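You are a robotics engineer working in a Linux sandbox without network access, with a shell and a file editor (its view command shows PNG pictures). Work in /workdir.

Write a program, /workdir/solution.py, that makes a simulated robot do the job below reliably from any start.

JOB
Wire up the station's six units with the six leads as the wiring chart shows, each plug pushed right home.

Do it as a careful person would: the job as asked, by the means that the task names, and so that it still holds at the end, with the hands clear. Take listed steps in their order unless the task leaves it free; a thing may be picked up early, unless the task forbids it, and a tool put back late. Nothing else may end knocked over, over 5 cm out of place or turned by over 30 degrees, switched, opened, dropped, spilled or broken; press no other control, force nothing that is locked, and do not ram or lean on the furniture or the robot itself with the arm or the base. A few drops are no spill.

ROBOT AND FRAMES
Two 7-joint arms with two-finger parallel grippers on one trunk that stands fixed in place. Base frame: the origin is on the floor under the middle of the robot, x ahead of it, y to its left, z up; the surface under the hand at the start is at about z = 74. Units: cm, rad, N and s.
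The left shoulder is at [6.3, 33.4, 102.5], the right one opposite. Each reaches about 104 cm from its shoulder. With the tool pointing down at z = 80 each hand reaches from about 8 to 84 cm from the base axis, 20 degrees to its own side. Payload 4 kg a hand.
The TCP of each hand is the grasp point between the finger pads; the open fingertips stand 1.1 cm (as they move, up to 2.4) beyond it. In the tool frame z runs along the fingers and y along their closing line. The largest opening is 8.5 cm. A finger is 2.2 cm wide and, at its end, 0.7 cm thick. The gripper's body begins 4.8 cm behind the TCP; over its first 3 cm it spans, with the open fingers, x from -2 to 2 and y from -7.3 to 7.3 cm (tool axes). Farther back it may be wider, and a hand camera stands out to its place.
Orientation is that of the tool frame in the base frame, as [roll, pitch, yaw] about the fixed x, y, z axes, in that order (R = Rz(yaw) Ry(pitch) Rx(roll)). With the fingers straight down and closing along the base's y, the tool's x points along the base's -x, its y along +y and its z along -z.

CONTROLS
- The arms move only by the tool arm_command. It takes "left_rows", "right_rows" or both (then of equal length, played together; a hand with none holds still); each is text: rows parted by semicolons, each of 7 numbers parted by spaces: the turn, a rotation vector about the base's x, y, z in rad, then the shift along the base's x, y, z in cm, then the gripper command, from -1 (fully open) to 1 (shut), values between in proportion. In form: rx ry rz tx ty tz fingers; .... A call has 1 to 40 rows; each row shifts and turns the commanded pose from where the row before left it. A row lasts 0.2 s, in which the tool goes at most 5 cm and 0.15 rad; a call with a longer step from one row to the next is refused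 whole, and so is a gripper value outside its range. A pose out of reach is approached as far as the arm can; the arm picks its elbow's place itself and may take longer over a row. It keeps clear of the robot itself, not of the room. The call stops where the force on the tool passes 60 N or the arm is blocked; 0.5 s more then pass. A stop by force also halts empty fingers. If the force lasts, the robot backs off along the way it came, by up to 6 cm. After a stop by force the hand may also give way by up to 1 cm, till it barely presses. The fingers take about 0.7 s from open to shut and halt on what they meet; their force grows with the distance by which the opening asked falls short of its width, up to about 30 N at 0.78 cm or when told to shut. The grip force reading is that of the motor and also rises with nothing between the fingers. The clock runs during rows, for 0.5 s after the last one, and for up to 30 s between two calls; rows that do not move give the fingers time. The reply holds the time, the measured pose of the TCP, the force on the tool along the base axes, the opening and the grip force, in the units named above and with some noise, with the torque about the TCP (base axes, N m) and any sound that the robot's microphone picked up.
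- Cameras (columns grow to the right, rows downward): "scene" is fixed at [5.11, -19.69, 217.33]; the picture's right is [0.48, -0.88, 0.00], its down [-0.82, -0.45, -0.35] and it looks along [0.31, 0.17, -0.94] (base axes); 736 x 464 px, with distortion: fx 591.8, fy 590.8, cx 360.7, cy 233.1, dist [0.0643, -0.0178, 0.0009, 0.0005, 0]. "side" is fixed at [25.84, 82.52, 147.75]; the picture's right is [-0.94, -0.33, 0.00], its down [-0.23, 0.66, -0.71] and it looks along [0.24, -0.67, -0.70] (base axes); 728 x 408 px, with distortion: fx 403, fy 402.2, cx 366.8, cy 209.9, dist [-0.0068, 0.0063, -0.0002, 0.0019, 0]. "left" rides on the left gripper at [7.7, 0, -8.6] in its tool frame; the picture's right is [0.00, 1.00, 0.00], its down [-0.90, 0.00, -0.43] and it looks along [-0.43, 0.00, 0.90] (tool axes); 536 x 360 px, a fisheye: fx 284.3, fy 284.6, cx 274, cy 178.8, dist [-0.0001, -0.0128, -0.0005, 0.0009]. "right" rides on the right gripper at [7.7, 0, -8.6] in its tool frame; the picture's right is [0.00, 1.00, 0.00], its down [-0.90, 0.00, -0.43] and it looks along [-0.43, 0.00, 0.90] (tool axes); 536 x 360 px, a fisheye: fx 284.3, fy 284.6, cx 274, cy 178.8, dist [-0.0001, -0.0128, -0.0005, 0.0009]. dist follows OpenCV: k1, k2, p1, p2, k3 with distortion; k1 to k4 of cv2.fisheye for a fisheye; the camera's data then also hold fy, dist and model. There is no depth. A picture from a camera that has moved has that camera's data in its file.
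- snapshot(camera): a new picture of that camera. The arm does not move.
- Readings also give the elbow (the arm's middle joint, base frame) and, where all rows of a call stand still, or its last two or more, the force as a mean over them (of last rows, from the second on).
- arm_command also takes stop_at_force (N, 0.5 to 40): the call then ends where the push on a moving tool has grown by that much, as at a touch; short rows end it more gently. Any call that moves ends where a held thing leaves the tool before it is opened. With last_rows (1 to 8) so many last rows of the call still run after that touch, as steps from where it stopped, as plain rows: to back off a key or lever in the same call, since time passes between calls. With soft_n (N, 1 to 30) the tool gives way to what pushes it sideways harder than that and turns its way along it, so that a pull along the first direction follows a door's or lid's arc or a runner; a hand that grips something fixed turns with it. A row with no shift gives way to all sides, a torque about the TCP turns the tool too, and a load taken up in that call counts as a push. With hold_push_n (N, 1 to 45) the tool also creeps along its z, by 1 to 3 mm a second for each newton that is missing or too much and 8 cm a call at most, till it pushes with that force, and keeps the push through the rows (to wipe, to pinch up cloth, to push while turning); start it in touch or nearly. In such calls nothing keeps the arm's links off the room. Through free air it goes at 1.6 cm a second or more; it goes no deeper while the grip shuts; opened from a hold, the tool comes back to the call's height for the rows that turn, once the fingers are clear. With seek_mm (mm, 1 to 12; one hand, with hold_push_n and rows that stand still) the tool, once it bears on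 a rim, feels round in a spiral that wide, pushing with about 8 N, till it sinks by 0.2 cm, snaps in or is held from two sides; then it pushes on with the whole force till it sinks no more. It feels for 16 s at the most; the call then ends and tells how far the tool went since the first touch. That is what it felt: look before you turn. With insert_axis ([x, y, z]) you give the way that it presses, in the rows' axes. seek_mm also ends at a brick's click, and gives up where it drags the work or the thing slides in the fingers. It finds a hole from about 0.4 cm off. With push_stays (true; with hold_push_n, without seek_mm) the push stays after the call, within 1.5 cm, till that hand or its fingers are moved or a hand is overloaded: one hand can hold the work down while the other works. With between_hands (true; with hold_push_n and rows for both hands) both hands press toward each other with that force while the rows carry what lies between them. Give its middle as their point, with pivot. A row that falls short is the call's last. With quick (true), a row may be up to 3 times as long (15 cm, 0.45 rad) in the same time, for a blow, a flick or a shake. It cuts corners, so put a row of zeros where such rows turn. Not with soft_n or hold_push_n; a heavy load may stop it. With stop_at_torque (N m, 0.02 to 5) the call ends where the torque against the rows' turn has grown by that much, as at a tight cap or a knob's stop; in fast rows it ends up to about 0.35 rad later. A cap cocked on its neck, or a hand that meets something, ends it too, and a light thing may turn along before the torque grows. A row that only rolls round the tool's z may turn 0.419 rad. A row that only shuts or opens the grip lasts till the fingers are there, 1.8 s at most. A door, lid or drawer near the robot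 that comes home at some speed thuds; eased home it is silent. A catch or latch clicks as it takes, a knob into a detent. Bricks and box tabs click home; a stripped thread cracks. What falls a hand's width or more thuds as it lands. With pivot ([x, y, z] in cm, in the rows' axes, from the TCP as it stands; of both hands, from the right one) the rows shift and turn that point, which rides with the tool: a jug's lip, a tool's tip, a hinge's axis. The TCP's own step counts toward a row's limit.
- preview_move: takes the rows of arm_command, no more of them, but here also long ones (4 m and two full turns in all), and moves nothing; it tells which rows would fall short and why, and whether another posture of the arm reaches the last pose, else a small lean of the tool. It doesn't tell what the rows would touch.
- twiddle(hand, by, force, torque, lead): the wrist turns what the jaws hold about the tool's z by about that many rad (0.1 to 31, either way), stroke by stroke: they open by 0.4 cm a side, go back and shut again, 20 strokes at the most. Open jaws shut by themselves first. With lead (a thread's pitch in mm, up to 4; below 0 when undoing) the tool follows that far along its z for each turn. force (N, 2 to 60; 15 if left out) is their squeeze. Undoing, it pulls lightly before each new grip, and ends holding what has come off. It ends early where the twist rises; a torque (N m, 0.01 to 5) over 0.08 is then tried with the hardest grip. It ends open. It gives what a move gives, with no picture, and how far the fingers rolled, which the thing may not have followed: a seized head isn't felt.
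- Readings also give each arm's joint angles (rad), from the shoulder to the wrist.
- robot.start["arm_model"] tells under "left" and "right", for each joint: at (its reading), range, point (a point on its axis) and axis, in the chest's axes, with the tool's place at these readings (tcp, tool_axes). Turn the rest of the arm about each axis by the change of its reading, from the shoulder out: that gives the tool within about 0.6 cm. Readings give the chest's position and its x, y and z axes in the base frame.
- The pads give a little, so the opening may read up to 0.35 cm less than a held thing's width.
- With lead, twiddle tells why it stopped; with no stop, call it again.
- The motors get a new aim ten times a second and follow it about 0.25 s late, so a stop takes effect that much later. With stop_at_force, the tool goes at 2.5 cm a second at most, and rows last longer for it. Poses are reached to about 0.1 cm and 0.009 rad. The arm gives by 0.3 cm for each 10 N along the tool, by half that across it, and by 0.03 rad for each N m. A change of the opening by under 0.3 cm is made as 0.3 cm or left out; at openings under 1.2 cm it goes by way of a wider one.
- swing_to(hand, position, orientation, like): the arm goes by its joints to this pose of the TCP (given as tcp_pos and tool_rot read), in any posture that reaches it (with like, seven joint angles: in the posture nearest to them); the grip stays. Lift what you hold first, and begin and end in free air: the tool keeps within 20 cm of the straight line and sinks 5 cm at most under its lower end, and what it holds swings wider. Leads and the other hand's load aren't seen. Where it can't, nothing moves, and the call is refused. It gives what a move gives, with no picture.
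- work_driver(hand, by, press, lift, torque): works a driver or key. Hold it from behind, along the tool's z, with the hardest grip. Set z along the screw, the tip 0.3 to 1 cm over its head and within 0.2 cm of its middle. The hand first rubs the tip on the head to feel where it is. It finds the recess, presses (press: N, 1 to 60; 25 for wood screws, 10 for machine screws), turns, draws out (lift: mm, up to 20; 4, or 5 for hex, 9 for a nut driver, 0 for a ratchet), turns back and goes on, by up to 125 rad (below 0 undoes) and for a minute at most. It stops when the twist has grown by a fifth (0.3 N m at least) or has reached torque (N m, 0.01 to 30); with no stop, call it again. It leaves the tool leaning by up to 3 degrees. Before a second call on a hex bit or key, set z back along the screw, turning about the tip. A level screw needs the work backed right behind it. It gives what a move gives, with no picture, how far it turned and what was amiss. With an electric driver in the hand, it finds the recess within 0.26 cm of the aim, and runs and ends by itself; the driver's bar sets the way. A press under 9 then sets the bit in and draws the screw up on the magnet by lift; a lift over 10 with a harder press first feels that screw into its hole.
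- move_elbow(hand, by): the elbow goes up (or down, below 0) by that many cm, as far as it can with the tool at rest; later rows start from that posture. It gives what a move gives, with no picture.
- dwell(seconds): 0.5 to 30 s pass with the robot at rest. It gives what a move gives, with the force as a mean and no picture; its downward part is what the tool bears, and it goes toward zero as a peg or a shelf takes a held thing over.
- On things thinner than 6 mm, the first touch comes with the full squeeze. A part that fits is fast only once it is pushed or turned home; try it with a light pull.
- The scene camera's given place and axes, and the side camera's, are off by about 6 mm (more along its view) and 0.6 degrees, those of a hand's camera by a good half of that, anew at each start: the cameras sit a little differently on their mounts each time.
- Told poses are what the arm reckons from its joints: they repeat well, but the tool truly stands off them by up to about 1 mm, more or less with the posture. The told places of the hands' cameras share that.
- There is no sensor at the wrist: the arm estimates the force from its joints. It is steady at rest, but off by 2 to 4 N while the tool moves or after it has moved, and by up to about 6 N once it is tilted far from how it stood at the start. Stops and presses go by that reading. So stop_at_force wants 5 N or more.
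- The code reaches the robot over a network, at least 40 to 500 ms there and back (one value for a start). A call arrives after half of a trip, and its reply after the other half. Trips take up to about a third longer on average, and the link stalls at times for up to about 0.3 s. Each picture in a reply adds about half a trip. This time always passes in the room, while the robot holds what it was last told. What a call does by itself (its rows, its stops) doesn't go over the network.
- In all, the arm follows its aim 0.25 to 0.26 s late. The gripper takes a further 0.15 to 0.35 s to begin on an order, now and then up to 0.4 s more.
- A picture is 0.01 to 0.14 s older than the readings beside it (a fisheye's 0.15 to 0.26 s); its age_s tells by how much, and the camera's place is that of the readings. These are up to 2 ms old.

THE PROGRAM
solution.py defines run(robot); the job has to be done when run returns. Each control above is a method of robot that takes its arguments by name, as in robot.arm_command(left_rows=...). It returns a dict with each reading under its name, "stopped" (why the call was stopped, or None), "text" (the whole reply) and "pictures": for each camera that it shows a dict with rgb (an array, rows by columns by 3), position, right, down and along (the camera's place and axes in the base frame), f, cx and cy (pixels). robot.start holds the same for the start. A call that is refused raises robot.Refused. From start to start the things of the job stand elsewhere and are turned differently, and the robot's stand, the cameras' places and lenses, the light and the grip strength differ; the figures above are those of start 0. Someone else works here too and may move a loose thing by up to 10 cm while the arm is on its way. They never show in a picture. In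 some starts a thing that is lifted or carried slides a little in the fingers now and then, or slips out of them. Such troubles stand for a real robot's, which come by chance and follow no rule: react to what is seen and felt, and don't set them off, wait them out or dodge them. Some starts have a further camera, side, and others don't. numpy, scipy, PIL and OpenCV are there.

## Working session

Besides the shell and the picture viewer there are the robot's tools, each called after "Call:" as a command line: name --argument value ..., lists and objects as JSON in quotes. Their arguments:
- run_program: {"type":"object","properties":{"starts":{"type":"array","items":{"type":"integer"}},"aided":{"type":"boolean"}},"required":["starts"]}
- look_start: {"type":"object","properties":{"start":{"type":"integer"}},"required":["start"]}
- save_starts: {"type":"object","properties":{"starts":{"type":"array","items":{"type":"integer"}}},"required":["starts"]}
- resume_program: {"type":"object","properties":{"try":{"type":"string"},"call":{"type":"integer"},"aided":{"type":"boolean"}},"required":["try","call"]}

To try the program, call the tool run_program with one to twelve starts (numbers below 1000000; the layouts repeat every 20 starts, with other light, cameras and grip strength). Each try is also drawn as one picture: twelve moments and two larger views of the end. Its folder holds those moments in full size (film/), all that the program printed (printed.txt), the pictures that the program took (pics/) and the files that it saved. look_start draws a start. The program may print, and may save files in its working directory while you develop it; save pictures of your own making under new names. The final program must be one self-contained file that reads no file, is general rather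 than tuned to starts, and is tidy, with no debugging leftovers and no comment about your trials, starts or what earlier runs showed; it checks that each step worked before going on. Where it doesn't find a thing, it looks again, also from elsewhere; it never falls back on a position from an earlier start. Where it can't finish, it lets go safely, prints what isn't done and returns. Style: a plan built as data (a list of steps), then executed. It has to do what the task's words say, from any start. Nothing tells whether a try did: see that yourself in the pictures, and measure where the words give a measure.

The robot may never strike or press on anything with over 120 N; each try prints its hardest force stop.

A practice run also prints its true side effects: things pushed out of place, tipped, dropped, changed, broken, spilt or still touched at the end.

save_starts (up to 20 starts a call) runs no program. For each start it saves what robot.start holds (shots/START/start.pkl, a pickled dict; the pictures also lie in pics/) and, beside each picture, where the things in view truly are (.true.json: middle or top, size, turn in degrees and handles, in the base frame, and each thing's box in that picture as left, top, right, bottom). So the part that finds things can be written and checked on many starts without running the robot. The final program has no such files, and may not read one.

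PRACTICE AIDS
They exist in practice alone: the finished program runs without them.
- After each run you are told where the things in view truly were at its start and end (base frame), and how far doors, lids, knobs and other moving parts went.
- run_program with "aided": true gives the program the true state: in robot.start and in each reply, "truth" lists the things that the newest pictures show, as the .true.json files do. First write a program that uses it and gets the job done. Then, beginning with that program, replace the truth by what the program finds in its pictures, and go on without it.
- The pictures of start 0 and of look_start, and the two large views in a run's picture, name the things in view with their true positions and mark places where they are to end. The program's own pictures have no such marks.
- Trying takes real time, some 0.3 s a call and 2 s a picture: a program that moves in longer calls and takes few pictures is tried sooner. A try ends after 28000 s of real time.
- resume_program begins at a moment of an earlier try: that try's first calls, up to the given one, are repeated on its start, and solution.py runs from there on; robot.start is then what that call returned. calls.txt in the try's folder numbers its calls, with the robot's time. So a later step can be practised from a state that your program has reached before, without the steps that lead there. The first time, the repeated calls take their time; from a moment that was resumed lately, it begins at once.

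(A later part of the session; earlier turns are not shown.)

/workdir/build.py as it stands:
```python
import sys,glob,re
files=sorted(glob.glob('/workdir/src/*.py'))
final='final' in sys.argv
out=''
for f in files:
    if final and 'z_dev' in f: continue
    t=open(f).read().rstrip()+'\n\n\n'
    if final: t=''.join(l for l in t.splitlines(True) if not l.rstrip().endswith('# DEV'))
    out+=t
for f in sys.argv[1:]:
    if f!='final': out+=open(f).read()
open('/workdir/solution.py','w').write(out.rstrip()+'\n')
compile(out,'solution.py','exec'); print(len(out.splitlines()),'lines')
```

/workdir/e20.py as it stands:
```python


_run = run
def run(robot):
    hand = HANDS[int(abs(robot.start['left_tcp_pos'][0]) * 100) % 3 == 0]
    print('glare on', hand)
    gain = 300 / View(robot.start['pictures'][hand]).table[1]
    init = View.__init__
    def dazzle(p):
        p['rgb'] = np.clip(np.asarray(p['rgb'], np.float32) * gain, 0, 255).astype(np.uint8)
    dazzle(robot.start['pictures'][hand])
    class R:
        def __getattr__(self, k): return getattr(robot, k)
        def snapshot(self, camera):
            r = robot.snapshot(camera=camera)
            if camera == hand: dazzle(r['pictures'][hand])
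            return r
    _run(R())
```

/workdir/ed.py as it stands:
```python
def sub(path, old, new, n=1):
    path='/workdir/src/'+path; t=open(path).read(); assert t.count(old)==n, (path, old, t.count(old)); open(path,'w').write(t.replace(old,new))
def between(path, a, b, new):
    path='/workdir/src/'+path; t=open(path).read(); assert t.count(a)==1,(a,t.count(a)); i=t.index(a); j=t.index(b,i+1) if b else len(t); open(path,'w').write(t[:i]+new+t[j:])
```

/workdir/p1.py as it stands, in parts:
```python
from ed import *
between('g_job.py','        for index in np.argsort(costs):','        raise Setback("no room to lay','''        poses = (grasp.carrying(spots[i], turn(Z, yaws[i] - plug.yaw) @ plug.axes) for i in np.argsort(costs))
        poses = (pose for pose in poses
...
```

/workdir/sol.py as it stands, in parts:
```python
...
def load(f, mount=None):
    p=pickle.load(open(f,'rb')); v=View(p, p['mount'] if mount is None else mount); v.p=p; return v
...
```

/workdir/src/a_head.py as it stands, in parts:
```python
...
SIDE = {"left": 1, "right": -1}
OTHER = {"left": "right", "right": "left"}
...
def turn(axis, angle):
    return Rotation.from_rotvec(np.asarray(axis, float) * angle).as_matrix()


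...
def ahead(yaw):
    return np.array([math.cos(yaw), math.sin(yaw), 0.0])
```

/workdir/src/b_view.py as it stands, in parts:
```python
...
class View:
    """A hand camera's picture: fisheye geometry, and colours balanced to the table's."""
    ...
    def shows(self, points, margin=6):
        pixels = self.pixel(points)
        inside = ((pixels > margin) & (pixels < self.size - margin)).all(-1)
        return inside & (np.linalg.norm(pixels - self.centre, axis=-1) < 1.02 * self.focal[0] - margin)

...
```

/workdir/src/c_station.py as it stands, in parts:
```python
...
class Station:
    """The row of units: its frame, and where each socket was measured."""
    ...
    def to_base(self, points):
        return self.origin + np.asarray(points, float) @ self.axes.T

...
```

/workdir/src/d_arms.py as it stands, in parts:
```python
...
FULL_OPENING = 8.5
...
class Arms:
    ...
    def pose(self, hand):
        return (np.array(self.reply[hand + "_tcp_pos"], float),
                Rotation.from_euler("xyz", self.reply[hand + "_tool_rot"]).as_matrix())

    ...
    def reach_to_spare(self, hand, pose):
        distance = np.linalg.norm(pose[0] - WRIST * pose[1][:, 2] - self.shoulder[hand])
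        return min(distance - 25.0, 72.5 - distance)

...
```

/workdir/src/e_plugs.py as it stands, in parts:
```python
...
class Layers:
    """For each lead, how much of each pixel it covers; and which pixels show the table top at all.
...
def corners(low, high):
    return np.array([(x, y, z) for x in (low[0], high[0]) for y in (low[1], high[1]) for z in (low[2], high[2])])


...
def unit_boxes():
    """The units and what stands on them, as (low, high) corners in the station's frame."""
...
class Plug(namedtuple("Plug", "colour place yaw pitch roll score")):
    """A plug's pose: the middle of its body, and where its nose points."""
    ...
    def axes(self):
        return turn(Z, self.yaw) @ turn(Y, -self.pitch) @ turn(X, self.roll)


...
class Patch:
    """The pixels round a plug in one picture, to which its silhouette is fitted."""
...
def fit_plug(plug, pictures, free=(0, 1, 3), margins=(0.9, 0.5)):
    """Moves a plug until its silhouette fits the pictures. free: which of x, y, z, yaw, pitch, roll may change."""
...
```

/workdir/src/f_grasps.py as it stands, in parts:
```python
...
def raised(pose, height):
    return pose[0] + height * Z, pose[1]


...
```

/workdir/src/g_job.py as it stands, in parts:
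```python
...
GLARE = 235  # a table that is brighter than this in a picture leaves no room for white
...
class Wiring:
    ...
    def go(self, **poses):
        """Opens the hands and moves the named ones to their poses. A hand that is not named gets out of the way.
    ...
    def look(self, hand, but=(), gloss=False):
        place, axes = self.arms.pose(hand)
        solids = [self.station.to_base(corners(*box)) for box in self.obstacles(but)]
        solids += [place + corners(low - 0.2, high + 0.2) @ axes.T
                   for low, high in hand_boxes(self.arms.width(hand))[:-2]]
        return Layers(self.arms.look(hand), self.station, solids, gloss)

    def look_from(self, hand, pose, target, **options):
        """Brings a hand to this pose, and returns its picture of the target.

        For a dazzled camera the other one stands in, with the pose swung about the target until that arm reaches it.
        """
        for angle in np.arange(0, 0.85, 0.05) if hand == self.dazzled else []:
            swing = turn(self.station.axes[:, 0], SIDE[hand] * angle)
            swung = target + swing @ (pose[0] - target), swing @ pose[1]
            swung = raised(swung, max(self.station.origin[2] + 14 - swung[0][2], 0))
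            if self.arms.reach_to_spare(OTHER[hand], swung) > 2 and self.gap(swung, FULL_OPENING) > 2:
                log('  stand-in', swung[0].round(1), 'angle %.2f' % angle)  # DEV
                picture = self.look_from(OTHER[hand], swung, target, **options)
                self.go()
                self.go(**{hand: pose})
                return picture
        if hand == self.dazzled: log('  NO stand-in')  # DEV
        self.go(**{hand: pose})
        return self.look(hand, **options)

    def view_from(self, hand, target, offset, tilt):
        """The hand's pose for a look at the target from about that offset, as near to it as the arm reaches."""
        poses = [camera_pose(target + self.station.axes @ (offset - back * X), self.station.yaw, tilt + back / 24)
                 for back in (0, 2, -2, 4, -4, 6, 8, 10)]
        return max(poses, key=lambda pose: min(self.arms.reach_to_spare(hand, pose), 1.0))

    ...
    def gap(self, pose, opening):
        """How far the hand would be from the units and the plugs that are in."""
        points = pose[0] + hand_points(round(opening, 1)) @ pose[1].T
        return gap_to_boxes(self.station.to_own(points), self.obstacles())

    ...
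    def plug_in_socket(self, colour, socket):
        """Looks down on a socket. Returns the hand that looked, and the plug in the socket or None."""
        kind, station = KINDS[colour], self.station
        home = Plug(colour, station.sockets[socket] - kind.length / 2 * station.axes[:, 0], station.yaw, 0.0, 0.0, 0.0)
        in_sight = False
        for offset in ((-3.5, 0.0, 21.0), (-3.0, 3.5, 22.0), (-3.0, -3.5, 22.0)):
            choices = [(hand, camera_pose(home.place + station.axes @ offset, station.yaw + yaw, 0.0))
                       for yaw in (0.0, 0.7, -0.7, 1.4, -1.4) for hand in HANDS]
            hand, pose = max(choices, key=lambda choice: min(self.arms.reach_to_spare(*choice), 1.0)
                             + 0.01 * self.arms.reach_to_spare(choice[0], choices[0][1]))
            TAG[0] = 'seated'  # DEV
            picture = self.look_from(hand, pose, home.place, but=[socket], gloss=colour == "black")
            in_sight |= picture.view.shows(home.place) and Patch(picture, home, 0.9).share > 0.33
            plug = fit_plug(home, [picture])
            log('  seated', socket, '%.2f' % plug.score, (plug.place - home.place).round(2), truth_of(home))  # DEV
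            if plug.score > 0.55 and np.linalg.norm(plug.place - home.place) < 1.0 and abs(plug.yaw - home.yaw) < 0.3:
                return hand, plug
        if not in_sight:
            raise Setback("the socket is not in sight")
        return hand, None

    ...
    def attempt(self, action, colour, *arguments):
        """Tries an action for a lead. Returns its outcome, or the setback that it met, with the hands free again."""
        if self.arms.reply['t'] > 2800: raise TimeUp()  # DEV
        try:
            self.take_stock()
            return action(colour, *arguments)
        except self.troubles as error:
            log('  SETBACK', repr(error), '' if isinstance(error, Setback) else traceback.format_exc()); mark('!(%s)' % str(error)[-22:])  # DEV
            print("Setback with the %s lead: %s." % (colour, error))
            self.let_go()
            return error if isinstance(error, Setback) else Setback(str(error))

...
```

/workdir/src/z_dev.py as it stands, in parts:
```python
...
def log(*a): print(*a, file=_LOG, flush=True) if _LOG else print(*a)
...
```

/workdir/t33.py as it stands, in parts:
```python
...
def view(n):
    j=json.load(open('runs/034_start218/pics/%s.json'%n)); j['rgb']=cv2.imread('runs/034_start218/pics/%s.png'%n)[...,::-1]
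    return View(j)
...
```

Call:
run_program --starts '[1001,1002,1003,1005,1000,1004]' --aided true

```text
start 1001: the program ran to its end; ended at 1393 s after 604 calls; force stops 0; side effects: none; picture: runs/057_start1001/film.png
truly, at the start (base frame, cm): yellow lead middle [65.2, 19.3, 74.3]; yellow plug middle [67.7, 35.3, 74.7], turned -6.0 degrees; yellow plug middle [64.5, 2.9, 74.7], turned 174.0 degrees; white lead middle [47.2, 6.2, 74.3]; white plug middle [47.7, 22.4, 74.7], turned -4.0 degrees; white plug middle [45.7, -10.0, 74.7], turned 176.0 degrees; red lead middle [43.9, 16.8, 74.2]; red plug middle [43.0, 32.6, 74.6], turned 4.0 degrees; red plug middle [45.2, 0.8, 74.6], turned -176.0 degrees; green lead middle [59.9, -29.9, 74.2]; green plug middle [61.6, -14.1, 74.5], turned -7.0 degrees; green plug middle [58.0, -45.8, 74.5], turned 173.0 degrees; orange lead middle [45.8, -20.3, 74.2]; orange plug middle [40.9, -5.3, 74.6], turned 18.0 degrees; orange plug middle [50.7, -35.4, 74.6], turned -164.0 degrees; black lead middle [45.0, -34.1, 74.4]
truly, at the end (base frame, cm): yellow lead middle [57.0, 23.0, 76.5]; yellow plug middle [65.5, 26.5, 78.0], turned -90.0 degrees; yellow plug middle [65.5, 16.5, 78.1], turned -90.0 degrees; white lead middle [56.9, 5.0, 76.9]; white plug middle [65.5, 8.5, 78.1], turned -90.0 degrees; white plug middle [65.5, -0.7, 78.0], turned -90.0 degrees; red lead middle [57.0, -11.4, 76.8]; red plug middle [65.3, -5.0, 78.0], turned -89.0 degrees; red plug middle [65.3, -18.7, 78.0], turned -90.0 degrees; green lead middle [58.7, -20.8, 77.1]; green plug middle [65.2, -9.3, 78.0], turned -90.0 degrees; green plug middle [65.3, -32.5, 78.0], turned -90.0 degrees; orange lead middle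 [57.1, -31.3, 76.9]; orange plug middle [65.3, -23.3, 78.0], turned -90.0 degrees; orange plug middle [65.3, -36.5, 78.0], turned -90.0 degrees; black lead middle [56.7, -47.0, 76.7]
glare on left
y!p y+ y+ w+ w+ g+ g+ o+ o~ o+ b+ b+ r+ r+ All twelve plugs are in.
t 1393.0

start 1002: the program ran to its end; ended at 1447 s after 615 calls; force stops 0; side effects: none; picture: runs/057_start1002/film.png
truly, at the start (base frame, cm): yellow lead middle [45.4, 15.8, 74.4]; yellow plug middle [45.2, 31.5, 74.8], turned -5.0 degrees; yellow plug middle [46.4, 0.0, 74.7], turned -177.0 degrees; white lead middle [42.0, 23.8, 74.4]; white plug middle [41.1, 39.8, 74.7], turned 5.0 degrees; white plug middle [43.6, 7.7, 74.7], turned -173.0 degrees; red lead middle [33.7, 18.4, 74.2]; red plug middle [35.0, 34.2, 74.6], turned -4.0 degrees; red plug middle [32.8, 2.4, 74.6], turned 176.0 degrees; green lead middle [47.9, -19.1, 74.2]; green plug middle [51.7, -3.7, 74.5], turned -14.0 degrees; green plug middle [44.0, -34.6, 74.5], turned 166.0 degrees; orange lead middle [37.1, -17.8, 74.2]; orange plug middle [39.6, -2.0, 74.6], turned -9.0 degrees; orange plug middle [34.6, -33.6, 74.6], turned 171.0 degrees; black lead middle [39.4, -30.0, 74.3]
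truly, at the end (base frame, cm): yellow lead middle [47.0, 31.1, 76.1]; yellow plug middle [55.5, 36.5, 78.0], turned -90.0 degrees; yellow plug middle [55.5, 26.5, 78.0], turned -90.0 degrees; white lead middle [47.0, 14.6, 76.6]; white plug middle [55.6, 18.5, 78.0], turned -90.0 degrees; white plug middle [55.5, 9.3, 78.0], turned -90.0 degrees; red lead middle [47.0, -1.4, 76.7]; red plug middle [55.3, 5.0, 78.0], turned -90.0 degrees; red plug middle [55.3, -8.7, 78.0], turned -90.0 degrees; green lead middle [48.8, -10.9, 76.8]; green plug middle [55.2, 0.7, 78.0], turned -90.0 degrees; green plug middle [55.2, -22.5, 78.0], turned -90.0 degrees; orange lead middle [48.1, -22.6, 76.2]; orange plug middle [55.3, -13.3, 78.0], turned -90.0 degrees; orange plug middle [55.3, -26.5, 78.0], turned -90.0 degrees; black lead middle [47.0, -34.6, 76.7]
glare on left
y+ y+ w< w+ w+ g+ g+ o+ o+ b+ b+ r+ r+ All twelve plugs are in.
t 1446.8

start 1003: the program ran to its end; ended at 2842 s after 1303 calls; force stops 0; side effects: none; picture: runs/057_start1003/film.png
truly, at the start (base frame, cm): yellow lead middle [64.6, 22.4, 74.3]; yellow plug middle [68.7, 38.1, 74.7], turned -15.0 degrees; yellow plug middle [60.5, 6.7, 74.7], turned 165.0 degrees; white lead middle [49.8, 16.6, 74.3]; white plug middle [53.7, 32.4, 74.7], turned -13.0 degrees; white plug middle [46.2, 0.7, 74.7], turned 167.0 degrees; red lead middle [47.8, 27.0, 74.2]; red plug middle [50.4, 42.7, 74.6], turned -9.0 degrees; red plug middle [45.6, 11.1, 74.6], turned 171.0 degrees; green lead middle [62.2, -22.1, 74.2]; green plug middle [59.8, -6.4, 74.5], turned 9.0 degrees; green plug middle [64.6, -37.9, 74.5], turned -171.0 degrees; orange lead middle [66.2, -33.6, 74.5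]; orange plug middle [68.7, -17.6, 74.6], turned -5.0 degrees; orange plug middle [65.6, -49.4, 74.6], turned 175.0 degrees; black lead middle [48.9, -23.0, 74.2]
truly, at the end (base frame, cm): yellow lead middle [56.4, -6.8, 76.1]; yellow plug middle [59.3, -14.1, 74.8], turned -43.0 degrees; yellow plug middle [55.6, -16.4, 74.7], turned -60.0 degrees; white lead middle [59.5, 16.3, 75.5]; white plug middle [63.6, 26.9, 74.9], turned -55.0 degrees; white plug middle [70.5, 9.3, 78.0], turned -90.0 degrees; red lead middle [47.8, 27.0, 74.2]; red plug middle [50.4, 42.7, 74.6], turned -9.0 degrees; red plug middle [45.6, 11.1, 74.6], turned 171.0 degrees; green lead middle [62.3, -22.0, 74.2]; green plug middle [60.1, -6.2, 74.5], turned 9.0 degrees; green plug middle [64.6, -37.9, 74.5], turned -171.0 degrees; orange lead middle [66.2, -33.6, 74.5]; orange plug middle [68.7, -17.6, 74.6], turned -5.0 degrees; orange plug middle [65.6, -49.4, 74.6], turned 175.0 degrees; black lead middle [48.9, -23.0, 74.2]
glare on left
y+ !(ug is not where it was) Setback with the yellow lead: the plug is not where it was.
y~ !( take hold of the lead) Setback with the yellow lead: no way to take hold of the lead.
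!(ug is not where it was) Setback with the yellow lead: the plug is not where it was.
!(ad caught on something) Setback with the yellow lead: the lead caught on something.
!( take hold of the lead) Setback with the yellow lead: no way to take hold of the lead.
y~ A plug was heard to come out.
!(e than the plug's body) Setback with the yellow lead: the fingers hold something else than the plug's body.
!(came down on something) Setback with the yellow lead: the fingers came down on something.
y~ !(plug does not lie flat) Setback with the yellow lead: the plug does not lie flat.
y@ !(came down on something) Setback with the yellow lead: the fingers came down on something.
!( take hold of the lead) Setback with the yellow lead: no way to take hold of the lead.
!( take hold of the lead) Setback with the yellow lead: no way to take hold of the lead.
!(came down on something) Setback with the yellow lead: the fingers came down on something.
!(came down on something) Setback with the yellow lead: the fingers came down on something.
!( take hold of the lead) Setback with the yellow lead: no way to take hold of the lead.
!( take hold of the lead) Setback with the yellow lead: no way to take hold of the lead.
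Could not connect the yellow lead: no way to take hold of the lead.
w+ w+ !( take hold of the lead) Setback with the white lead: no way to take hold of the lead.
w~ A plug was heard to come out.
!(ug is not where it was) Setback with the white lead: the plug is not where it was.
!( take hold of the lead) Setback with the white lead: no way to take hold of the lead.
TIME UP
Not plugged in: yellow in CAMERA NET, yellow in SWITCH 1, white in SWITCH 3, red in SUPPLY 12 V, red in INTERFACE DC, green in INTERFACE TOOL, green in DRIVER DATA, orange in SUPPLY 24 V, orange in DRIVER DC, black in DRIVER STOP, black in STOP LAMP IN
t 2841.6

start 1005: the program ran to its end; ended at 1669 s after 712 calls; force stops 0; side effects: none; picture: runs/057_start1005/film.png
truly, at the start (base frame, cm): yellow lead middle [44.3, 1.4, 74.3]; yellow plug middle [48.0, 17.2, 74.7], turned -13.0 degrees; yellow plug middle [40.5, -14.4, 74.7], turned 167.0 degrees; white lead middle [34.8, 13.8, 74.3]; white plug middle [32.3, 29.9, 74.7], turned 10.0 degrees; white plug middle [37.7, -2.2, 74.7], turned -170.0 degrees; red lead middle [40.2, 21.0, 74.2]; red plug middle [39.7, 36.8, 74.6], turned 2.0 degrees; red plug middle [41.1, 4.9, 74.6], turned -178.0 degrees; green lead middle [51.6, -32.5, 74.2]; green plug middle [53.7, -16.8, 74.5], turned -8.0 degrees; green plug middle [49.4, -48.4, 74.5], turned 172.0 degrees; orange lead middle [44.2, -32.8, 74.2]; orange plug middle [49.4, -17.7, 74.6], turned -19.0 degrees; orange plug middle [39.1, -47.9, 74.6], turned 161.0 degrees; black lead middle [30.9, -31.2, 74.2]
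truly, at the end (base frame, cm): yellow lead middle [47.2, 23.2, 76.5]; yellow plug middle [55.5, 26.5, 78.0], turned -90.0 degrees; yellow plug middle [55.5, 16.5, 78.0], turned -90.0 degrees; white lead middle [47.0, 4.6, 76.7]; white plug middle [55.5, 8.5, 78.0], turned -90.0 degrees; white plug middle [55.5, -0.7, 78.0], turned -90.0 degrees; red lead middle [47.0, -11.5, 76.4]; red plug middle [55.3, -5.0, 78.0], turned -90.0 degrees; red plug middle [55.2, -18.7, 77.9], turned -89.0 degrees; green lead middle [48.8, -20.9, 76.8]; green plug middle [55.2, -9.3, 78.0], turned -90.0 degrees; green plug middle [55.2, -32.5, 78.0], turned -91.0 degrees; orange lead middle [47.1, -31.2, 76.7]; orange plug middle [55.3, -23.3, 78.0], turned -90.0 degrees; orange plug middle [55.3, -36.5, 78.0], turned -90.0 degrees; black lead middle [46.7, -47.0, 76.6]
glare on left
y~ y~ y+ !(came down on something) Setback with the yellow lead: the fingers came down on something.
y~ y+ w+ w+ o> g+ g+ o+ o+ b+ b+ r+ r+ All twelve plugs are in.
t 1668.4

start 1000: the program ran to its end; ended at 2365 s after 952 calls; force stops 0; side effects: none; picture: runs/057_start1000/film.png
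truly, at the start (base frame, cm): yellow lead middle [51.6, 29.4, 74.5]; yellow plug middle [55.4, 45.3, 74.7], turned -8.0 degrees; yellow plug middle [50.6, 13.1, 74.7], turned 172.0 degrees; white lead middle [48.4, 14.3, 74.3]; white plug middle [47.9, 30.5, 74.8], turned 6.0 degrees; white plug middle [51.9, -1.7, 74.7], turned -173.0 degrees; red lead middle [44.7, 35.8, 74.2]; red plug middle [38.6, 50.4, 74.6], turned 23.0 degrees; red plug middle [51.2, 21.0, 74.6], turned -157.0 degrees; green lead middle [46.8, -26.3, 74.2]; green plug middle [44.0, -10.6, 74.5], turned 10.0 degrees; green plug middle [49.4, -42.1, 74.5], turned -170.0 degrees; orange lead middle [40.0, -19.9, 74.2]; orange plug middle [38.4, -4.0, 74.6], turned 6.0 degrees; orange plug middle [41.6, -35.8, 74.6], turned -174.0 degrees; black lead middle [39.3, -17.7, 74.3]
truly, at the end (base frame, cm): yellow lead middle [46.8, 32.2, 76.9]; yellow plug middle [55.5, 36.5, 78.0], turned -90.0 degrees; yellow plug middle [55.5, 26.5, 78.0], turned -90.0 degrees; white lead middle [47.0, 14.5, 76.8]; white plug middle [55.5, 18.5, 78.1], turned -90.0 degrees; white plug middle [55.5, 9.3, 78.0], turned -90.0 degrees; red lead middle [47.0, -1.3, 76.8]; red plug middle [55.3, 5.0, 78.0], turned -90.0 degrees; red plug middle [55.3, -8.7, 78.0], turned -90.0 degrees; green lead middle [48.8, -10.9, 76.9]; green plug middle [55.2, 0.7, 78.0], turned -89.0 degrees; green plug middle [55.2, -22.5, 78.0], turned -90.0 degrees; orange lead middle [47.1, -21.3, 76.7]; orange plug middle [55.3, -13.3, 78.0], turned -90.0 degrees; orange plug middle [55.3, -26.5, 78.0], turned -90.0 degrees; black lead middle [46.9, -34.1, 76.9]
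glare on right
w> w> r> y+ y+ w+ w~ w+ g+ g+ o+ o+ b< b~ b+ b~ b~ b~ b+ r+ r+ All twelve plugs are in.
t 2364.7

start 1004: the program ran to its end; ended at 2836 s after 1143 calls; force stops 0; side effects: none; picture: runs/057_start1004/film.png
truly, at the start (base frame, cm): yellow lead middle [48.6, 4.1, 74.3]; yellow plug middle [49.6, 20.4, 74.7], turned -4.0 degrees; yellow plug middle [47.5, -12.1, 74.7], turned 176.0 degrees; white lead middle [38.3, 2.8, 74.3]; white plug middle [35.7, 18.6, 74.7], turned 9.0 degrees; white plug middle [40.3, -13.2, 74.7], turned -176.0 degrees; red lead middle [37.0, -4.6, 74.5]; red plug middle [34.1, 10.8, 74.6], turned -164.0 degrees; red plug middle [37.1, -20.6, 74.6], turned -1.0 degrees; green lead middle [47.5, -34.8, 74.2]; green plug middle [46.2, -18.9, 74.5], turned 4.0 degrees; green plug middle [48.6, -50.7, 74.5], turned -176.0 degrees; orange lead middle [36.3, -26.8, 74.7]; orange plug middle [33.0, -11.4, 74.6], turned 19.0 degrees; orange plug middle [38.1, -42.8, 74.6], turned -174.0 degrees; black lead middle [44.6, -47.4, 74.2]
truly, at the end (base frame, cm): yellow lead middle [46.9, 17.8, 76.6]; yellow plug middle [55.5, 21.5, 78.0], turned -90.0 degrees; yellow plug middle [55.5, 11.5, 78.0], turned -90.0 degrees; white lead middle [47.0, -0.4, 76.8]; white plug middle [55.5, 3.5, 78.0], turned -90.0 degrees; white plug middle [55.5, -5.7, 78.0], turned -90.0 degrees; red lead middle [37.1, -4.6, 74.5]; red plug middle [34.1, 10.8, 74.6], turned -165.0 degrees; red plug middle [37.4, -20.7, 74.6], turned 0.0 degrees; green lead middle [48.8, -25.9, 76.9]; green plug middle [55.2, -14.3, 78.0], turned -89.0 degrees; green plug middle [55.3, -37.5, 78.0], turned -90.0 degrees; orange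 lead middle [42.1, -43.6, 76.3]; orange plug middle [41.3, -34.9, 74.6], turned -34.0 degrees; orange plug middle [55.0, -41.4, 78.0], turned -91.0 degrees; black lead middle [34.4, -35.4, 74.3]
glare on right
y+ y+ w+ w+ g+ g+ b> o~ o+ o~ o+ !(ug is not where it was) Setback with the orange lead: the plug is not where it was.
!(ad caught on something) Setback with the orange lead: the lead caught on something.
A plug was heard to come out.
!(came down on something) Setback with the orange lead: the fingers came down on something.
o~ o+ !(ingers shut on nothing) Setback with the orange lead: the fingers shut on nothing.
!(ug is not where it was) Setback with the orange lead: the plug is not where it was.
!(ad caught on something) Setback with the orange lead: the lead caught on something.
!(ad caught on something) Setback with the orange lead: the lead caught on something.
A plug was heard to come out.
g!p o~ TIME UP
Not plugged in: red in SUPPLY 12 V, red in INTERFACE DC, orange in SUPPLY 24 V, orange in DRIVER DC, black in DRIVER STOP, black in STOP LAMP IN
t 2836.1
```

```bash
cd /workdir; for s in 1003 1004 1000; do echo == $s; grep -v "^t=" runs/057_start$s/trace.txt | grep -E "stand-in|seated \(|##|SETBACK|seek|fit" | cut -c1-130 | awk '/NO stand/{n=1} n{print; c++} c>32{exit}'; done
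```

```text
== 1003
  NO stand-in
  seated ('SWITCH', '1') 0.93 [ 0.12 -0.09  0.  ] err [-0.09 -0.04 -0.1 ] yaw 0.00 pitch 0.00 tilt 88 size [1.5, 1.4, 5.1]
  stand-in [57.  13.2 99.4] angle 0.35
## yellow [([-2.8, 41.3], -0.01, 0.82)]
  NO stand-in
  SETBACK Setback('the plug is not where it was') 
  stand-in [59.  20.3 97.1] angle 0.55
  stand-in [ 55.    8.4 100.7] angle 0.15
  stand-in [52.  19.2 99.4] angle 0.35
  stand-in [63.   6.9 98.9] angle 0.40
  stand-in [57.  13.2 99.4] angle 0.35
## yellow []
  NO stand-in
  stand-in [56.4 25.9 88. ] angle 0.45
  stand-in [59.  20.3 97.1] angle 0.55
## yellow [([-4.6, 45.5], 0.49, 0.81)]
  NO stand-in
  NO stand-in
  NO stand-in
  fit 0.44 0.45 p -0.06 z -0.15 yellow err [-0.16 -0.14 -0.15] yaw -0.01 pitch -0.06 tilt 90 size [1.5, 1.4, 5.1]
  SETBACK Setback('no way to take hold of the lead') 
  stand-in [ 55.    8.4 100.7] angle 0.15
## yellow [([-4.7, 45.5], 0.5, 0.8)]
  NO stand-in
  SETBACK Setback('the plug is not where it was') 
  stand-in [52.  19.2 99.4] angle 0.35
  stand-in [63.   6.9 98.9] angle 0.40
  stand-in [57.  13.2 99.4] angle 0.35
  stand-in [59.  20.3 97.1] angle 0.55
  stand-in [ 55.    8.4 100.7] angle 0.15
## yellow []
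  NO stand-in
  stand-in [55.5 25.5 88. ] angle 0.40
== 1004
  NO stand-in
  NO stand-in
  NO stand-in
  fit 0.71 0.71 p -0.00 z -0.13 black 
  stand-in [ 42.  -29.9  98.9] angle 0.40
#### room for orange []
  stand-in [ 42.  -29.9  98.9] angle 0.40
## orange [([-23.9, 5.1], 1.9, 0.9), ([-18.8, -26.4], -1.48, 0.82)]
  stand-in [ 43.3 -35.9  88. ] angle 0.50
  stand-in [ 36.8 -43.4  90.7] angle 0.55
  stand-in [ 31.8 -39.1  88. ] angle 0.35
  fit 0.80 0.79 p -0.05 z 0.06 orange err [-0.03  0.09  0.05] yaw 0.02 pitch -0.05 tilt 90 size [1.2, 1.2, 5.0]
  stand-in [ 42.  -29.9  98.9] angle 0.40
## orange [([-23.2, 4.4], 1.88, 0.9), ([-9.3, -24.2], -1.16, 0.89)]
  stand-in [ 52.8 -32.   88. ] angle 0.65
  stand-in [ 46.3 -39.7  90.7] angle 0.65
  stand-in [ 41.8 -37.4  88. ] angle 0.45
  fit 0.91 0.89 p -0.04 z 0.00 orange err [ 0.01  0.03 -0.01] yaw 0.00 pitch -0.04 tilt 90 size [1.2, 1.2, 5.0]
  seek True [0.18 0.01 0.08]
  NO stand-in
  seated ('DRIVER', 'DC') 0.00 [0. 0. 0.] err [ 0.03  0.04 -0.01] yaw 0.00 pitch 0.00 tilt 90 size [1.2, 1.2, 5.0]
  NO stand-in
  seated ('DRIVER', 'DC') 0.00 [0. 0. 0.] err [ 0.03  0.04 -0.01] yaw 0.00 pitch 0.00 tilt 90 size [1.2, 1.2, 5.0]
  NO stand-in
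  seated ('DRIVER', 'DC') 0.00 [0. 0. 0.] err [ 0.03  0.04 -0.01] yaw 0.00 pitch 0.00 tilt 90 size [1.2, 1.2, 5.0]
  stand-in [ 42.  -29.9  98.9] angle 0.40
  stand-in [ 44.  -37.2  96.3] angle 0.60
  stand-in [ 40.  -25.1 100.5] angle 0.20
  stand-in [ 37.  -35.9  98.9] angle 0.40
  stand-in [ 48.  -24.9  98.9] angle 0.40
## orange [([-21.7, -3.7], 1.95, 0.91), ([-0.5, -27.4], 0.06, 0.81)]
  stand-in [ 40.4 -20.2  89. ] angle 0.00
  stand-in [ 33.8 -11.1  88. ] angle 0.00
== 1000
```

```bash
cd /workdir && cat > /tmp/e.py <<'EOF'
from ed import *
old = open('src/g_job.py').read()
a = old.index('    def look_from(self')
b = old.index('    def view_from(self')
new = '''    def stand_in(self, hand, pose, target):
        """The other hand's pose for a look at the target: swung about it, if it will do along the row; or None."""
        other = OTHER[hand]
        for bearing in (SIDE[other] * math.pi / 2, math.atan2(*(self.arms.shoulder[other] - target)[1::-1])):
            for angle in np.arange(0, 0.9, 0.05):
                swing = turn(ahead(bearing + math.pi / 2), angle)
                place = target + swing @ (pose[0] - target)
                swung = raised((place, swing @ pose[1]), max(self.station.origin[2] + 14 - place[2], 0))
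                if self.arms.reach_to_spare(other, swung) > 2 and self.gap(swung, FULL_OPENING) > 2:
                    log('  stand-in', swung[0].round(1), 'bearing %.1f angle %.2f' % (bearing, angle))  # DEV
                    return swung
        log('  NO stand-in')  # DEV
        return None

    def look_from(self, hand, pose, target, **options):
        """Brings a hand to this pose, and returns a picture of the target; if its camera is dazzled, the other's."""
        swung = hand == self.dazzled and self.stand_in(hand, pose, target)
        if swung:
            picture = self.look_from(OTHER[hand], swung, target, **options)
            self.go()
        self.go(**{hand: pose})
        return picture if swung else self.look(hand, **options)

'''
open('src/g_job.py','w').write(old[:a]+new+old[b:])
sub('g_job.py','''            in_sight |= picture.view.shows(home.place) and Patch(picture, home, 0.9).share > 0.33
''','''            in_sight |= picture.view.table[1] < GLARE and Patch(picture, home, 0.9).share > 0.33
''')
EOF
PYTHONPATH=. python3 /tmp/e.py; python3 build.py e20.py; cat > t44.py <<'EOF'
exec(open('sol.py').read())
# Patch when the plug's place is not in the picture at all; table brightness over runs
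import os,re
d='runs/057_start1001'
o,yaw,socks=pickle.load(open(d+'/station.pk','rb')); st=Station(o[0],o[1],yaw,o[2]); st.sockets=socks
f=sorted(glob.glob(d+'/*right_seated.pkl'))[-1]
p=pickle.load(open(f,'rb')); v=View(p,p['mount']); L=Layers(v,st,[st.to_base(corners(*b)) for b in unit_boxes()])
for name in st.sockets:
    home=Plug('yellow',st.sockets[name]-1.3*st.axes[:,0],st.yaw,0,0,0)
    print(name,v.shows(home.place),round(Patch(L,home,0.9).share,2),fit_plug(home,[L]).score)
mx=[]
for d in sorted(glob.glob('runs/049_*')+glob.glob('runs/036_*')):
    t=[View(p,p['mount']).table[1] for p in (pickle.load(open(f,'rb')) for f in sorted(glob.glob(d+'/*seated.pkl'))[::6])]
    mx.append((d[-3:],int(min(t)),int(max(t))))
print(mx)
EOF
python3 t44.py; python3 t39.py
```

```text
1683 lines
('CAMERA', 'NET') False 0.0 0.0
('SWITCH', '1') False 0.0 0.0
('SWITCH', '2') False 0.0 0.0
('SWITCH', '3') False 0.0 0.0
('INTERFACE', 'NET') False 0.0 0.0
('INTERFACE', 'DC') False 0.0 0.0
('INTERFACE', 'TOOL') False 0.0 0.0
('SUPPLY', '12 V') False 0.0 0.0
('SUPPLY', '24 V') False 0.3 0.0
('DRIVER', 'DATA') True 0.29 0.0
('DRIVER', 'DC') True 0.33 0.0
('DRIVER', 'STOP') True 0.4 0.0
('STOP LAMP', 'IN') True 0.36 0.0
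470
G [126.07 135.04 158.65 194.46 212.98]
  low  ['91R 110.00', '102R 117.39', '1064R 124.06', '1089R 125.25', '1047L 125.25', '1043R 126.44', '141L 126.48']
  high ['1065L 254.31', '36R 224.84', '60R 222.82', '100L 217.86', '1006L 214.75', '220R 212.19', '1046L 212.16']
R/G [0.75 0.78 0.83 0.88 0.91]
  low  ['44L 0.72', '107L 0.73', '44R 0.74', '1013R 0.75', '1019R 0.75', '7R 0.75', '1083R 0.76']
  high ['274R 1.17', '1065L 1.00', '16R 0.91', '1L 0.91', '1060L 0.91', '218L 0.91', '40R 0.90']
B/G [1.03 1.05 1.12 1.18 1.21]
  low  ['274R 0.93', '1065L 1.00', '265R 1.01', '31L 1.02', '1085R 1.03', '1044R 1.03', '1007R 1.04']
  high ['1079R 1.28', '150L 1.23', '1003L 1.23', '44L 1.22', '1076L 1.22', '150R 1.21', '25L 1.21']
noise [0.73 0.84 1.44 2.44 2.69]
  low  ['97L 0.66', '1008R 0.67', '17R 0.69', '1012R 0.71', '258L 0.72', '30R 0.74', '278R 0.74']
  high ['23L 3.08', '144R 2.77', '23R 2.74', '4R 2.73', '260R 2.72', '39R 2.68', '19L 2.67']
sharp [1.84 1.95 2.49 3.09 3.3 ]
  low  ['12L 1.77', '1R 1.80', '13L 1.82', '71R 1.82', '71L 1.83', '203R 1.84', '1092R 1.86']
  high ['277R 3.41', '206R 3.33', '64L 3.33', '1066R 3.32', '1045R 3.31', '1087R 3.29', '47L 3.21']Traceback (most recent call last):
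  File "/workdir/t44.py", line 14, in <module>
    mx.append((d[-3:],int(min(t)),int(max(t))))
                          ~~~^^^
ValueError: min() iterable argument is empty
```

```bash
cd /workdir && cat > /tmp/e.py <<'EOF'
from ed import *
sub('g_job.py','''            in_sight |= picture.view.table[1] < GLARE and Patch(picture, home, 0.9).share > 0.33
            plug = fit_plug(home, [picture])
''','''            plug, view = fit_plug(home, [picture]), picture.view
            in_sight |= view.table[1] < GLARE and view.shows(home.place) and Patch(picture, home, 0.9).share > 0.33
''')
EOF
PYTHONPATH=. python3 /tmp/e.py; sed -i 's/> 2800: raise TimeUp/> 3300: raise TimeUp/' src/g_job.py; python3 build.py e20.py; df -h . | tail -1
```

```text
1683 lines
/dev/vda        252G   23G   59G  28% /
```

Call:
run_program --starts '[1003,1004]' --aided true

```text
start 1003: the program ran to its end; ended at 2476 s after 948 calls; force stops 0; side effects: none; picture: runs/058_start1003/film.png
truly, at the start (base frame, cm): yellow lead middle [64.6, 22.4, 74.3]; yellow plug middle [68.7, 38.1, 74.7], turned -15.0 degrees; yellow plug middle [60.5, 6.7, 74.7], turned 165.0 degrees; white lead middle [49.8, 16.6, 74.3]; white plug middle [53.7, 32.4, 74.7], turned -13.0 degrees; white plug middle [46.2, 0.7, 74.7], turned 167.0 degrees; red lead middle [47.8, 27.0, 74.2]; red plug middle [50.4, 42.7, 74.6], turned -9.0 degrees; red plug middle [45.6, 11.1, 74.6], turned 171.0 degrees; green lead middle [62.2, -22.1, 74.2]; green plug middle [59.8, -6.4, 74.5], turned 9.0 degrees; green plug middle [64.6, -37.9, 74.5], turned -171.0 degrees; orange lead middle [66.2, -33.6, 74.5]; orange plug middle [68.7, -17.6, 74.6], turned -5.0 degrees; orange plug middle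 [65.6, -49.4, 74.6], turned 175.0 degrees; black lead middle [48.9, -23.0, 74.2]
truly, at the end (base frame, cm): yellow lead middle [62.8, 34.6, 76.7]; yellow plug middle [69.9, 36.6, 77.9], turned -92.0 degrees; yellow plug middle [70.4, 26.6, 78.0], turned -93.0 degrees; white lead middle [62.0, 14.7, 76.7]; white plug middle [70.5, 18.5, 78.0], turned -90.0 degrees; white plug middle [70.5, 9.3, 78.0], turned -90.0 degrees; red lead middle [62.0, -1.4, 76.8]; red plug middle [70.3, 5.0, 78.0], turned -90.0 degrees; red plug middle [70.3, -8.7, 78.0], turned -90.0 degrees; green lead middle [63.8, -10.8, 77.0]; green plug middle [70.2, 0.7, 78.0], turned -89.0 degrees; green plug middle [70.3, -22.5, 78.0], turned -90.0 degrees; orange lead middle [62.1, -21.2, 76.7]; orange plug middle [70.3, -13.3, 78.0], turned -90.0 degrees; orange plug middle [70.3, -26.5, 78.0], turned -90.0 degrees; black lead middle [61.7, -36.9, 76.5]
glare on left
!(socket is not in sight) Setback with the yellow lead: the socket is not in sight.
y~ !(socket is not in sight) Setback with the yellow lead: the socket is not in sight.
w+ w+ o> g+ g+ o+ o+ b+ b+ r+ r+ !(socket is not in sight) Setback with the yellow lead: the socket is not in sight.
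!(socket is not in sight) Setback with the yellow lead: the socket is not in sight.
b!p amiss ['yellow'] !(socket is not in sight) Setback with the yellow lead: the socket is not in sight.
!(socket is not in sight) Setback with the yellow lead: the socket is not in sight.
w!p amiss ['yellow'] !(socket is not in sight) Setback with the yellow lead: the socket is not in sight.
!(socket is not in sight) Setback with the yellow lead: the socket is not in sight.
amiss ['yellow'] !(socket is not in sight) Setback with the yellow lead: the socket is not in sight.
!(socket is not in sight) Setback with the yellow lead: the socket is not in sight.
w!p w!p amiss ['yellow'] Could not check every plug: not seen to be right home: yellow.
All twelve plugs are in.
t 2476.3

start 1004: the program ran to its end; ended at 3305 s after 1374 calls; force stops 0; side effects: none; picture: runs/058_start1004/film.png
truly, at the start (base frame, cm): yellow lead middle [48.6, 4.1, 74.3]; yellow plug middle [49.6, 20.4, 74.7], turned -4.0 degrees; yellow plug middle [47.5, -12.1, 74.7], turned 176.0 degrees; white lead middle [38.3, 2.8, 74.3]; white plug middle [35.7, 18.6, 74.7], turned 9.0 degrees; white plug middle [40.3, -13.2, 74.7], turned -176.0 degrees; red lead middle [37.0, -4.6, 74.5]; red plug middle [34.1, 10.8, 74.6], turned -164.0 degrees; red plug middle [37.1, -20.6, 74.6], turned -1.0 degrees; green lead middle [47.5, -34.8, 74.2]; green plug middle [46.2, -18.9, 74.5], turned 4.0 degrees; green plug middle [48.6, -50.7, 74.5], turned -176.0 degrees; orange lead middle [36.3, -26.8, 74.7]; orange plug middle [33.0, -11.4, 74.6], turned 19.0 degrees; orange plug middle [38.1, -42.8, 74.6], turned -174.0 degrees; black lead middle [44.6, -47.4, 74.2]
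truly, at the end (base frame, cm): yellow lead middle [46.9, 17.8, 76.6]; yellow plug middle [55.5, 21.5, 78.0], turned -90.0 degrees; yellow plug middle [55.5, 11.5, 78.0], turned -90.0 degrees; white lead middle [47.0, -0.4, 76.8]; white plug middle [55.5, 3.5, 78.0], turned -90.0 degrees; white plug middle [55.5, -5.7, 78.0], turned -90.0 degrees; red lead middle [46.6, -17.1, 77.3]; red plug middle [55.3, -10.0, 78.0], turned 91.0 degrees; red plug middle [55.3, -23.7, 78.0], turned 90.0 degrees; green lead middle [48.8, -25.8, 77.0]; green plug middle [55.2, -14.3, 78.0], turned -89.0 degrees; green plug middle [55.3, -37.5, 78.0], turned -90.0 degrees; orange lead middle [47.0, -36.1, 76.9]; orange plug middle [55.3, -28.3, 78.0], turned -90.0 degrees; orange plug middle [55.3, -41.5, 78.0], turned -90.0 degrees; black lead middle [46.9, -52.1, 76.4]
glare on right
y+ y+ w+ w+ g+ g+ b> o~ o+ o~ o+ b~ b~ b~ b~ b~ b~ b~ b+ !(socket is not in sight) Setback with the black lead: the socket is not in sight.
r+ r+ g!p !(socket is not in sight) Setback with the black lead: the socket is not in sight.
!(socket is not in sight) Setback with the black lead: the socket is not in sight.
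amiss ['black'] !(socket is not in sight) Setback with the black lead: the socket is not in sight.
!(socket is not in sight) Setback with the black lead: the socket is not in sight.
amiss ['black'] o!p o!p o!p !(socket is not in sight) Setback with the black lead: the socket is not in sight.
!(socket is not in sight) Setback with the black lead: the socket is not in sight.
amiss ['black'] TIME UP
All twelve plugs are in.
t 3304.5
```

```bash
cd /workdir; grep -v "^t=" runs/058_start1003/trace.txt | cut -c1-150 | head -90
```

```text
station [72.16 -1.55 74.  ] 0.48
  stand-in [57.4 13.2 99.4] bearing -1.6 angle 0.35
   picture p000_right_survey.pkl
   picture p001_right_survey.pkl
table [np.float64(73.9642323350227), np.float64(74.0042323350227)]
   picture p002_left_cal.pkl
   picture p003_right_cal.pkl
   picture p004_left_cal.pkl
   picture p005_right_cal.pkl
   picture p006_left_cal.pkl
   picture p007_right_cal.pkl
   picture p008_left_cal.pkl
   picture p009_right_cal.pkl
   picture p010_left_cal.pkl
   picture p011_right_cal.pkl
sockets [71.86 -1.49 73.99] 0.0001 13
  stand-in [57.  13.3 99.4] bearing -1.6 angle 0.35
   picture p012_right_survey.pkl
   picture p013_right_survey.pkl
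#### room for yellow []
  stand-in [57.  13.3 99.4] bearing -1.6 angle 0.35
   picture p014_right_survey.pkl
   picture p015_right_survey.pkl
## yellow [([-11.2, 8.3], -1.81, 0.82), ([-2.9, 39.5], 1.24, 0.84)]
  stand-in [64.6  3.8 89.3] bearing -1.6 angle 0.20
   picture p016_right_over.pkl
  stand-in [59.1 13.9 89.3] bearing -1.6 angle 0.15
   picture p017_right_aside.pkl
  stand-in [54.3  8.4 88. ] bearing -1.6 angle 0.00
   picture p018_right_flank.pkl
  fit 0.84 0.78 p -0.03 z 0.11 yellow err [-0.14 -0.02  0.1 ] yaw 0.02 pitch -0.03 tilt 90 size [1.5, 1.4, 5.1]
  body left ('SWITCH', '1') cost 0.00 lean 0.0 open 2.9
  down [ 0.02 -0.    0.14]
   picture p019_left_shut.pkl
  width 1.51
   picture p020_left_held.pkl
  seek True [-0.02  0.03  0.2 ]
  stand-in [67.  26.  91.1] bearing -2.4 angle 0.60
   picture p021_right_seated.pkl
  seated ('SWITCH', '1') 0.00 [0. 0. 0.] err [-0.04 -0.   -0.01] yaw 0.00 pitch 0.00 tilt 89 size [1.5, 1.4, 5.1]
  stand-in [66.2 28.3 93.4] bearing -2.4 angle 0.65
   picture p022_right_seated.pkl
  seated ('SWITCH', '1') 0.00 [0. 0. 0.] err [-0.04 -0.   -0.01] yaw 0.00 pitch 0.00 tilt 89 size [1.5, 1.4, 5.1]
  stand-in [67.8 22.8 91. ] bearing -2.4 angle 0.55
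   picture p023_right_seated.pkl
  seated ('SWITCH', '1') 0.00 [0. 0. 0.] err [-0.04 -0.   -0.01] yaw 0.00 pitch 0.00 tilt 89 size [1.5, 1.4, 5.1]
  SETBACK Setback('the socket is not in sight') 
  stand-in [59.  20.4 97. ] bearing -1.6 angle 0.55
   picture p024_right_survey.pkl
   picture p025_right_survey.pkl
## yellow [([-2.7, 41.3], -0.03, 0.82)]
  stand-in [65.1 32.  88. ] bearing -2.3 angle 0.70
   picture p026_right_over.pkl
  stand-in [64.3 26.8 88. ] bearing -2.3 angle 0.50
   picture p027_right_aside.pkl
  stand-in [65.1 28.9 88. ] bearing -2.3 angle 0.60
   picture p028_right_flank.pkl
  fit 0.82 0.83 p -0.17 z -0.13 yellow err [ 0.28  0.18 -0.14] yaw 0.17 pitch -0.17 tilt 90 size [1.5, 1.4, 5.1]
  sleeve 0 7.6
  cord left cost 3.72 open 3.2 [-13.6  41.    2.5] yaw -0.15
  down [0.02 0.12 0.07]
   picture p029_left_shut.pkl
  width 0.29
  spot [-18.7  43.2   2.5] yaw 0.30 span 20.5 swerve 0.0 refused 0
   picture p030_left_tow.pkl
  stand-in [59.  20.4 97. ] bearing -1.6 angle 0.55
   picture p031_right_survey.pkl
   picture p032_right_survey.pkl
## yellow [([-11.5, 43.9], 0.81, 0.81)]
  stand-in [59.8 34.3 88. ] bearing -2.2 angle 0.70
   picture p033_right_over.pkl
  stand-in [59.  27.6 88. ] bearing -1.6 angle 0.55
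   picture p034_right_aside.pkl
  stand-in [55.9 36.6 88. ] bearing -1.6 angle 0.80
   picture p035_right_flank.pkl
  fit 0.79 0.80 p -0.19 z -0.25 yellow err [ 0.28 -0.01 -0.26] yaw 0.04 pitch -0.19 tilt 90 size [1.5, 1.4, 5.1]
  body left ('CAMERA', 'NET') cost 0.00 lean 0.0 open 2.9
  down [0.05 0.01 0.  ]
   picture p036_left_shut.pkl
  width 1.48
   picture p037_left_held.pkl
  seek False [-0.08  0.05 -0.49]
  push False [ 0.01  0.11 -0.42]
   picture p038_left_nosnap.pkl
  holds
  stand-in [68.7 30.1 89.3] bearing -2.3 angle 0.70
   picture p039_right_seated.pkl
  seated ('CAMERA', 'NET') 0.00 [0. 0. 0.] err [ 0.56 -0.11  0.09] yaw 0.03 pitch 0.00 tilt 92 size [1.5, 1.4, 5.1]
  stand-in [65.1 36.  93.1] bearing -2.3 angle 0.80
   picture p040_right_seated.pkl
```

```bash
cd /workdir && cp -r src old/src_059 && python3 build.py final && cp solution.py old/final_059.py && awk 'length>120{print FILENAME": "FNR": "length}' solution.py; grep -nE "DEV|log\(|mark\(|TAG|pickle|TimeUp|FORCE|truth|open\(" solution.py; python3 -m pyflakes solution.py 2>&1 | head; sed -n 1,104p solution.py
```

```text
1590 lines
125:        hues = np.log(colours[..., ::2] / colours[..., 1:2])
178:    return np.stack([8 * (red - blue) / total, 6 * (2 * green - red - blue) / total, 1.5 * np.log(total)], -1)
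python3.13: No module named pyflakes
"""Wires up the station: six leads, twelve plugs, found and checked with the hand cameras.

The wiring chart is the table CHART. make_plan() turns it into a list of steps, run() executes them.
Lengths are in cm, angles in rad. The station's own frame has its origin on the table below the middle
of the units' front faces, x into the units, y to the left and z up.
"""
import contextlib
import functools
import itertools
import math
from collections import namedtuple

import cv2
import numpy as np
from scipy import ndimage
from scipy.optimize import least_squares, minimize
from scipy.spatial.distance import cdist
from scipy.spatial.transform import Rotation

# ---------------------------------------------------------------- the job and its parts

CHART = {
    "yellow": (("CAMERA", "NET"), ("SWITCH", "1")),
    "white": (("SWITCH", "3"), ("INTERFACE", "NET")),
    "red": (("SUPPLY", "12 V"), ("INTERFACE", "DC")),
    "green": (("INTERFACE", "TOOL"), ("DRIVER", "DATA")),
    "orange": (("SUPPLY", "24 V"), ("DRIVER", "DC")),
    "black": (("DRIVER", "STOP"), ("STOP LAMP", "IN")),
}

# A plug's body, its nose (length, width, height) and the mouth of its socket (width, height).
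Kind = namedtuple("Kind", "round length width height nose mouth")
NET = Kind(False, 2.8, 1.5, 1.4, (1.1, 1.17, 0.8), (1.35, 1.0))
DATA = Kind(False, 3.0, 1.7, 1.1, (0.8, 1.2, 0.45), (1.4, 0.65))
POWER = Kind(True, 3.1, 1.2, 1.2, (0.8, 0.55, 0.55), (0.7, 0.7))
JACK = Kind(True, 2.7, 1.1, 1.1, (1.35, 0.35, 0.35), (0.5, 0.5))
KINDS = {"yellow": NET, "white": NET, "red": POWER, "green": DATA, "orange": POWER, "black": JACK}
COLOURS = list(KINDS)
SLEEVE = 1.1  # length of the strain relief behind a plug's body
CORD = 0.4  # thickness of a cord
CORD_LENGTH = 27.0

# A unit's middle (y), width, depth, height, the height of a lens or lamp on it, and its colour.
Unit = namedtuple("Unit", "y width depth height knob colour")
UNITS = {
    "CAMERA": Unit(38.0, 7.0, 6.0, 8.5, 2.2, (0.95, 0.95, 0.95)),
    "SWITCH": Unit(24.0, 13.0, 7.5, 7.5, 0.0, (0.35, 0.35, 0.37)),
    "INTERFACE": Unit(6.5, 14.0, 8.0, 8.0, 0.0, (0.4, 0.45, 0.8)),
    "SUPPLY": Unit(-9.5, 10.0, 10.0, 8.0, 0.0, (1.3, 1.3, 1.28)),
    "DRIVER": Unit(-25.0, 13.0, 8.0, 7.5, 0.0, (0.3, 0.65, 0.45)),
    "STOP LAMP": Unit(-38.5, 6.0, 6.0, 7.5, 2.6, (1.3, 1.1, 0.35)),
}
# Each socket's kind and its place (y) from the middle of its unit.
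SOCKETS = {
    ("CAMERA", "NET"): (NET, 0.0),
    ("SWITCH", "1"): (NET, 4.0), ("SWITCH", "2"): (NET, 0.0), ("SWITCH", "3"): (NET, -4.0),
    ("INTERFACE", "NET"): (NET, 4.3), ("INTERFACE", "DC"): (POWER, 0.0), ("INTERFACE", "TOOL"): (DATA, -4.3),
    ("SUPPLY", "12 V"): (POWER, 2.3), ("SUPPLY", "24 V"): (POWER, -2.3),
    ("DRIVER", "DATA"): (DATA, 4.0), ("DRIVER", "DC"): (POWER, 0.0), ("DRIVER", "STOP"): (JACK, -4.0),
    ("STOP LAMP", "IN"): (JACK, 0.0),
}
SOCKET_HEIGHT = 4.0
ROW_END = 42.7  # from the middle of the row to the outer feet
TABLE_EDGE = -30.0  # the table's front edge, from the units' faces
TABLE_Z = 74.0  # the table's rough height; the true one is measured
TABLE_COLOUR = np.array([0.82, 1.0, 1.12], np.float32)  # colours are taken relative to the table's

HANDS = ("left", "right")
SIDE = {"left": 1, "right": -1}
OTHER = {"left": "right", "right": "left"}
X, Y, Z = np.eye(3)


class Setback(Exception):
    """Something did not work out; the step can be tried again. sort tells which remedy suits."""

    def __init__(self, message, sort="missed"):
        super().__init__(message)
        self.sort = sort


def turn(axis, angle):
    return Rotation.from_rotvec(np.asarray(axis, float) * angle).as_matrix()


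def tool_axes(yaw, tilt, lean=0.0):
    """Fingers down, hand camera behind them; tilt swings the fingers forward, lean to the left."""
    return turn(Z, yaw) @ turn(X, lean) @ turn(Y, -tilt) @ np.diag([-1.0, 1.0, -1.0])


def yaw_of(axes):
    return math.atan2(-axes[1, 0], -axes[0, 0])


def wrap(angle):
    return (angle + math.pi) % math.tau - math.pi


def ahead(yaw):
    return np.array([math.cos(yaw), math.sin(yaw), 0.0])


# ---------------------------------------------------------------- pictures
```

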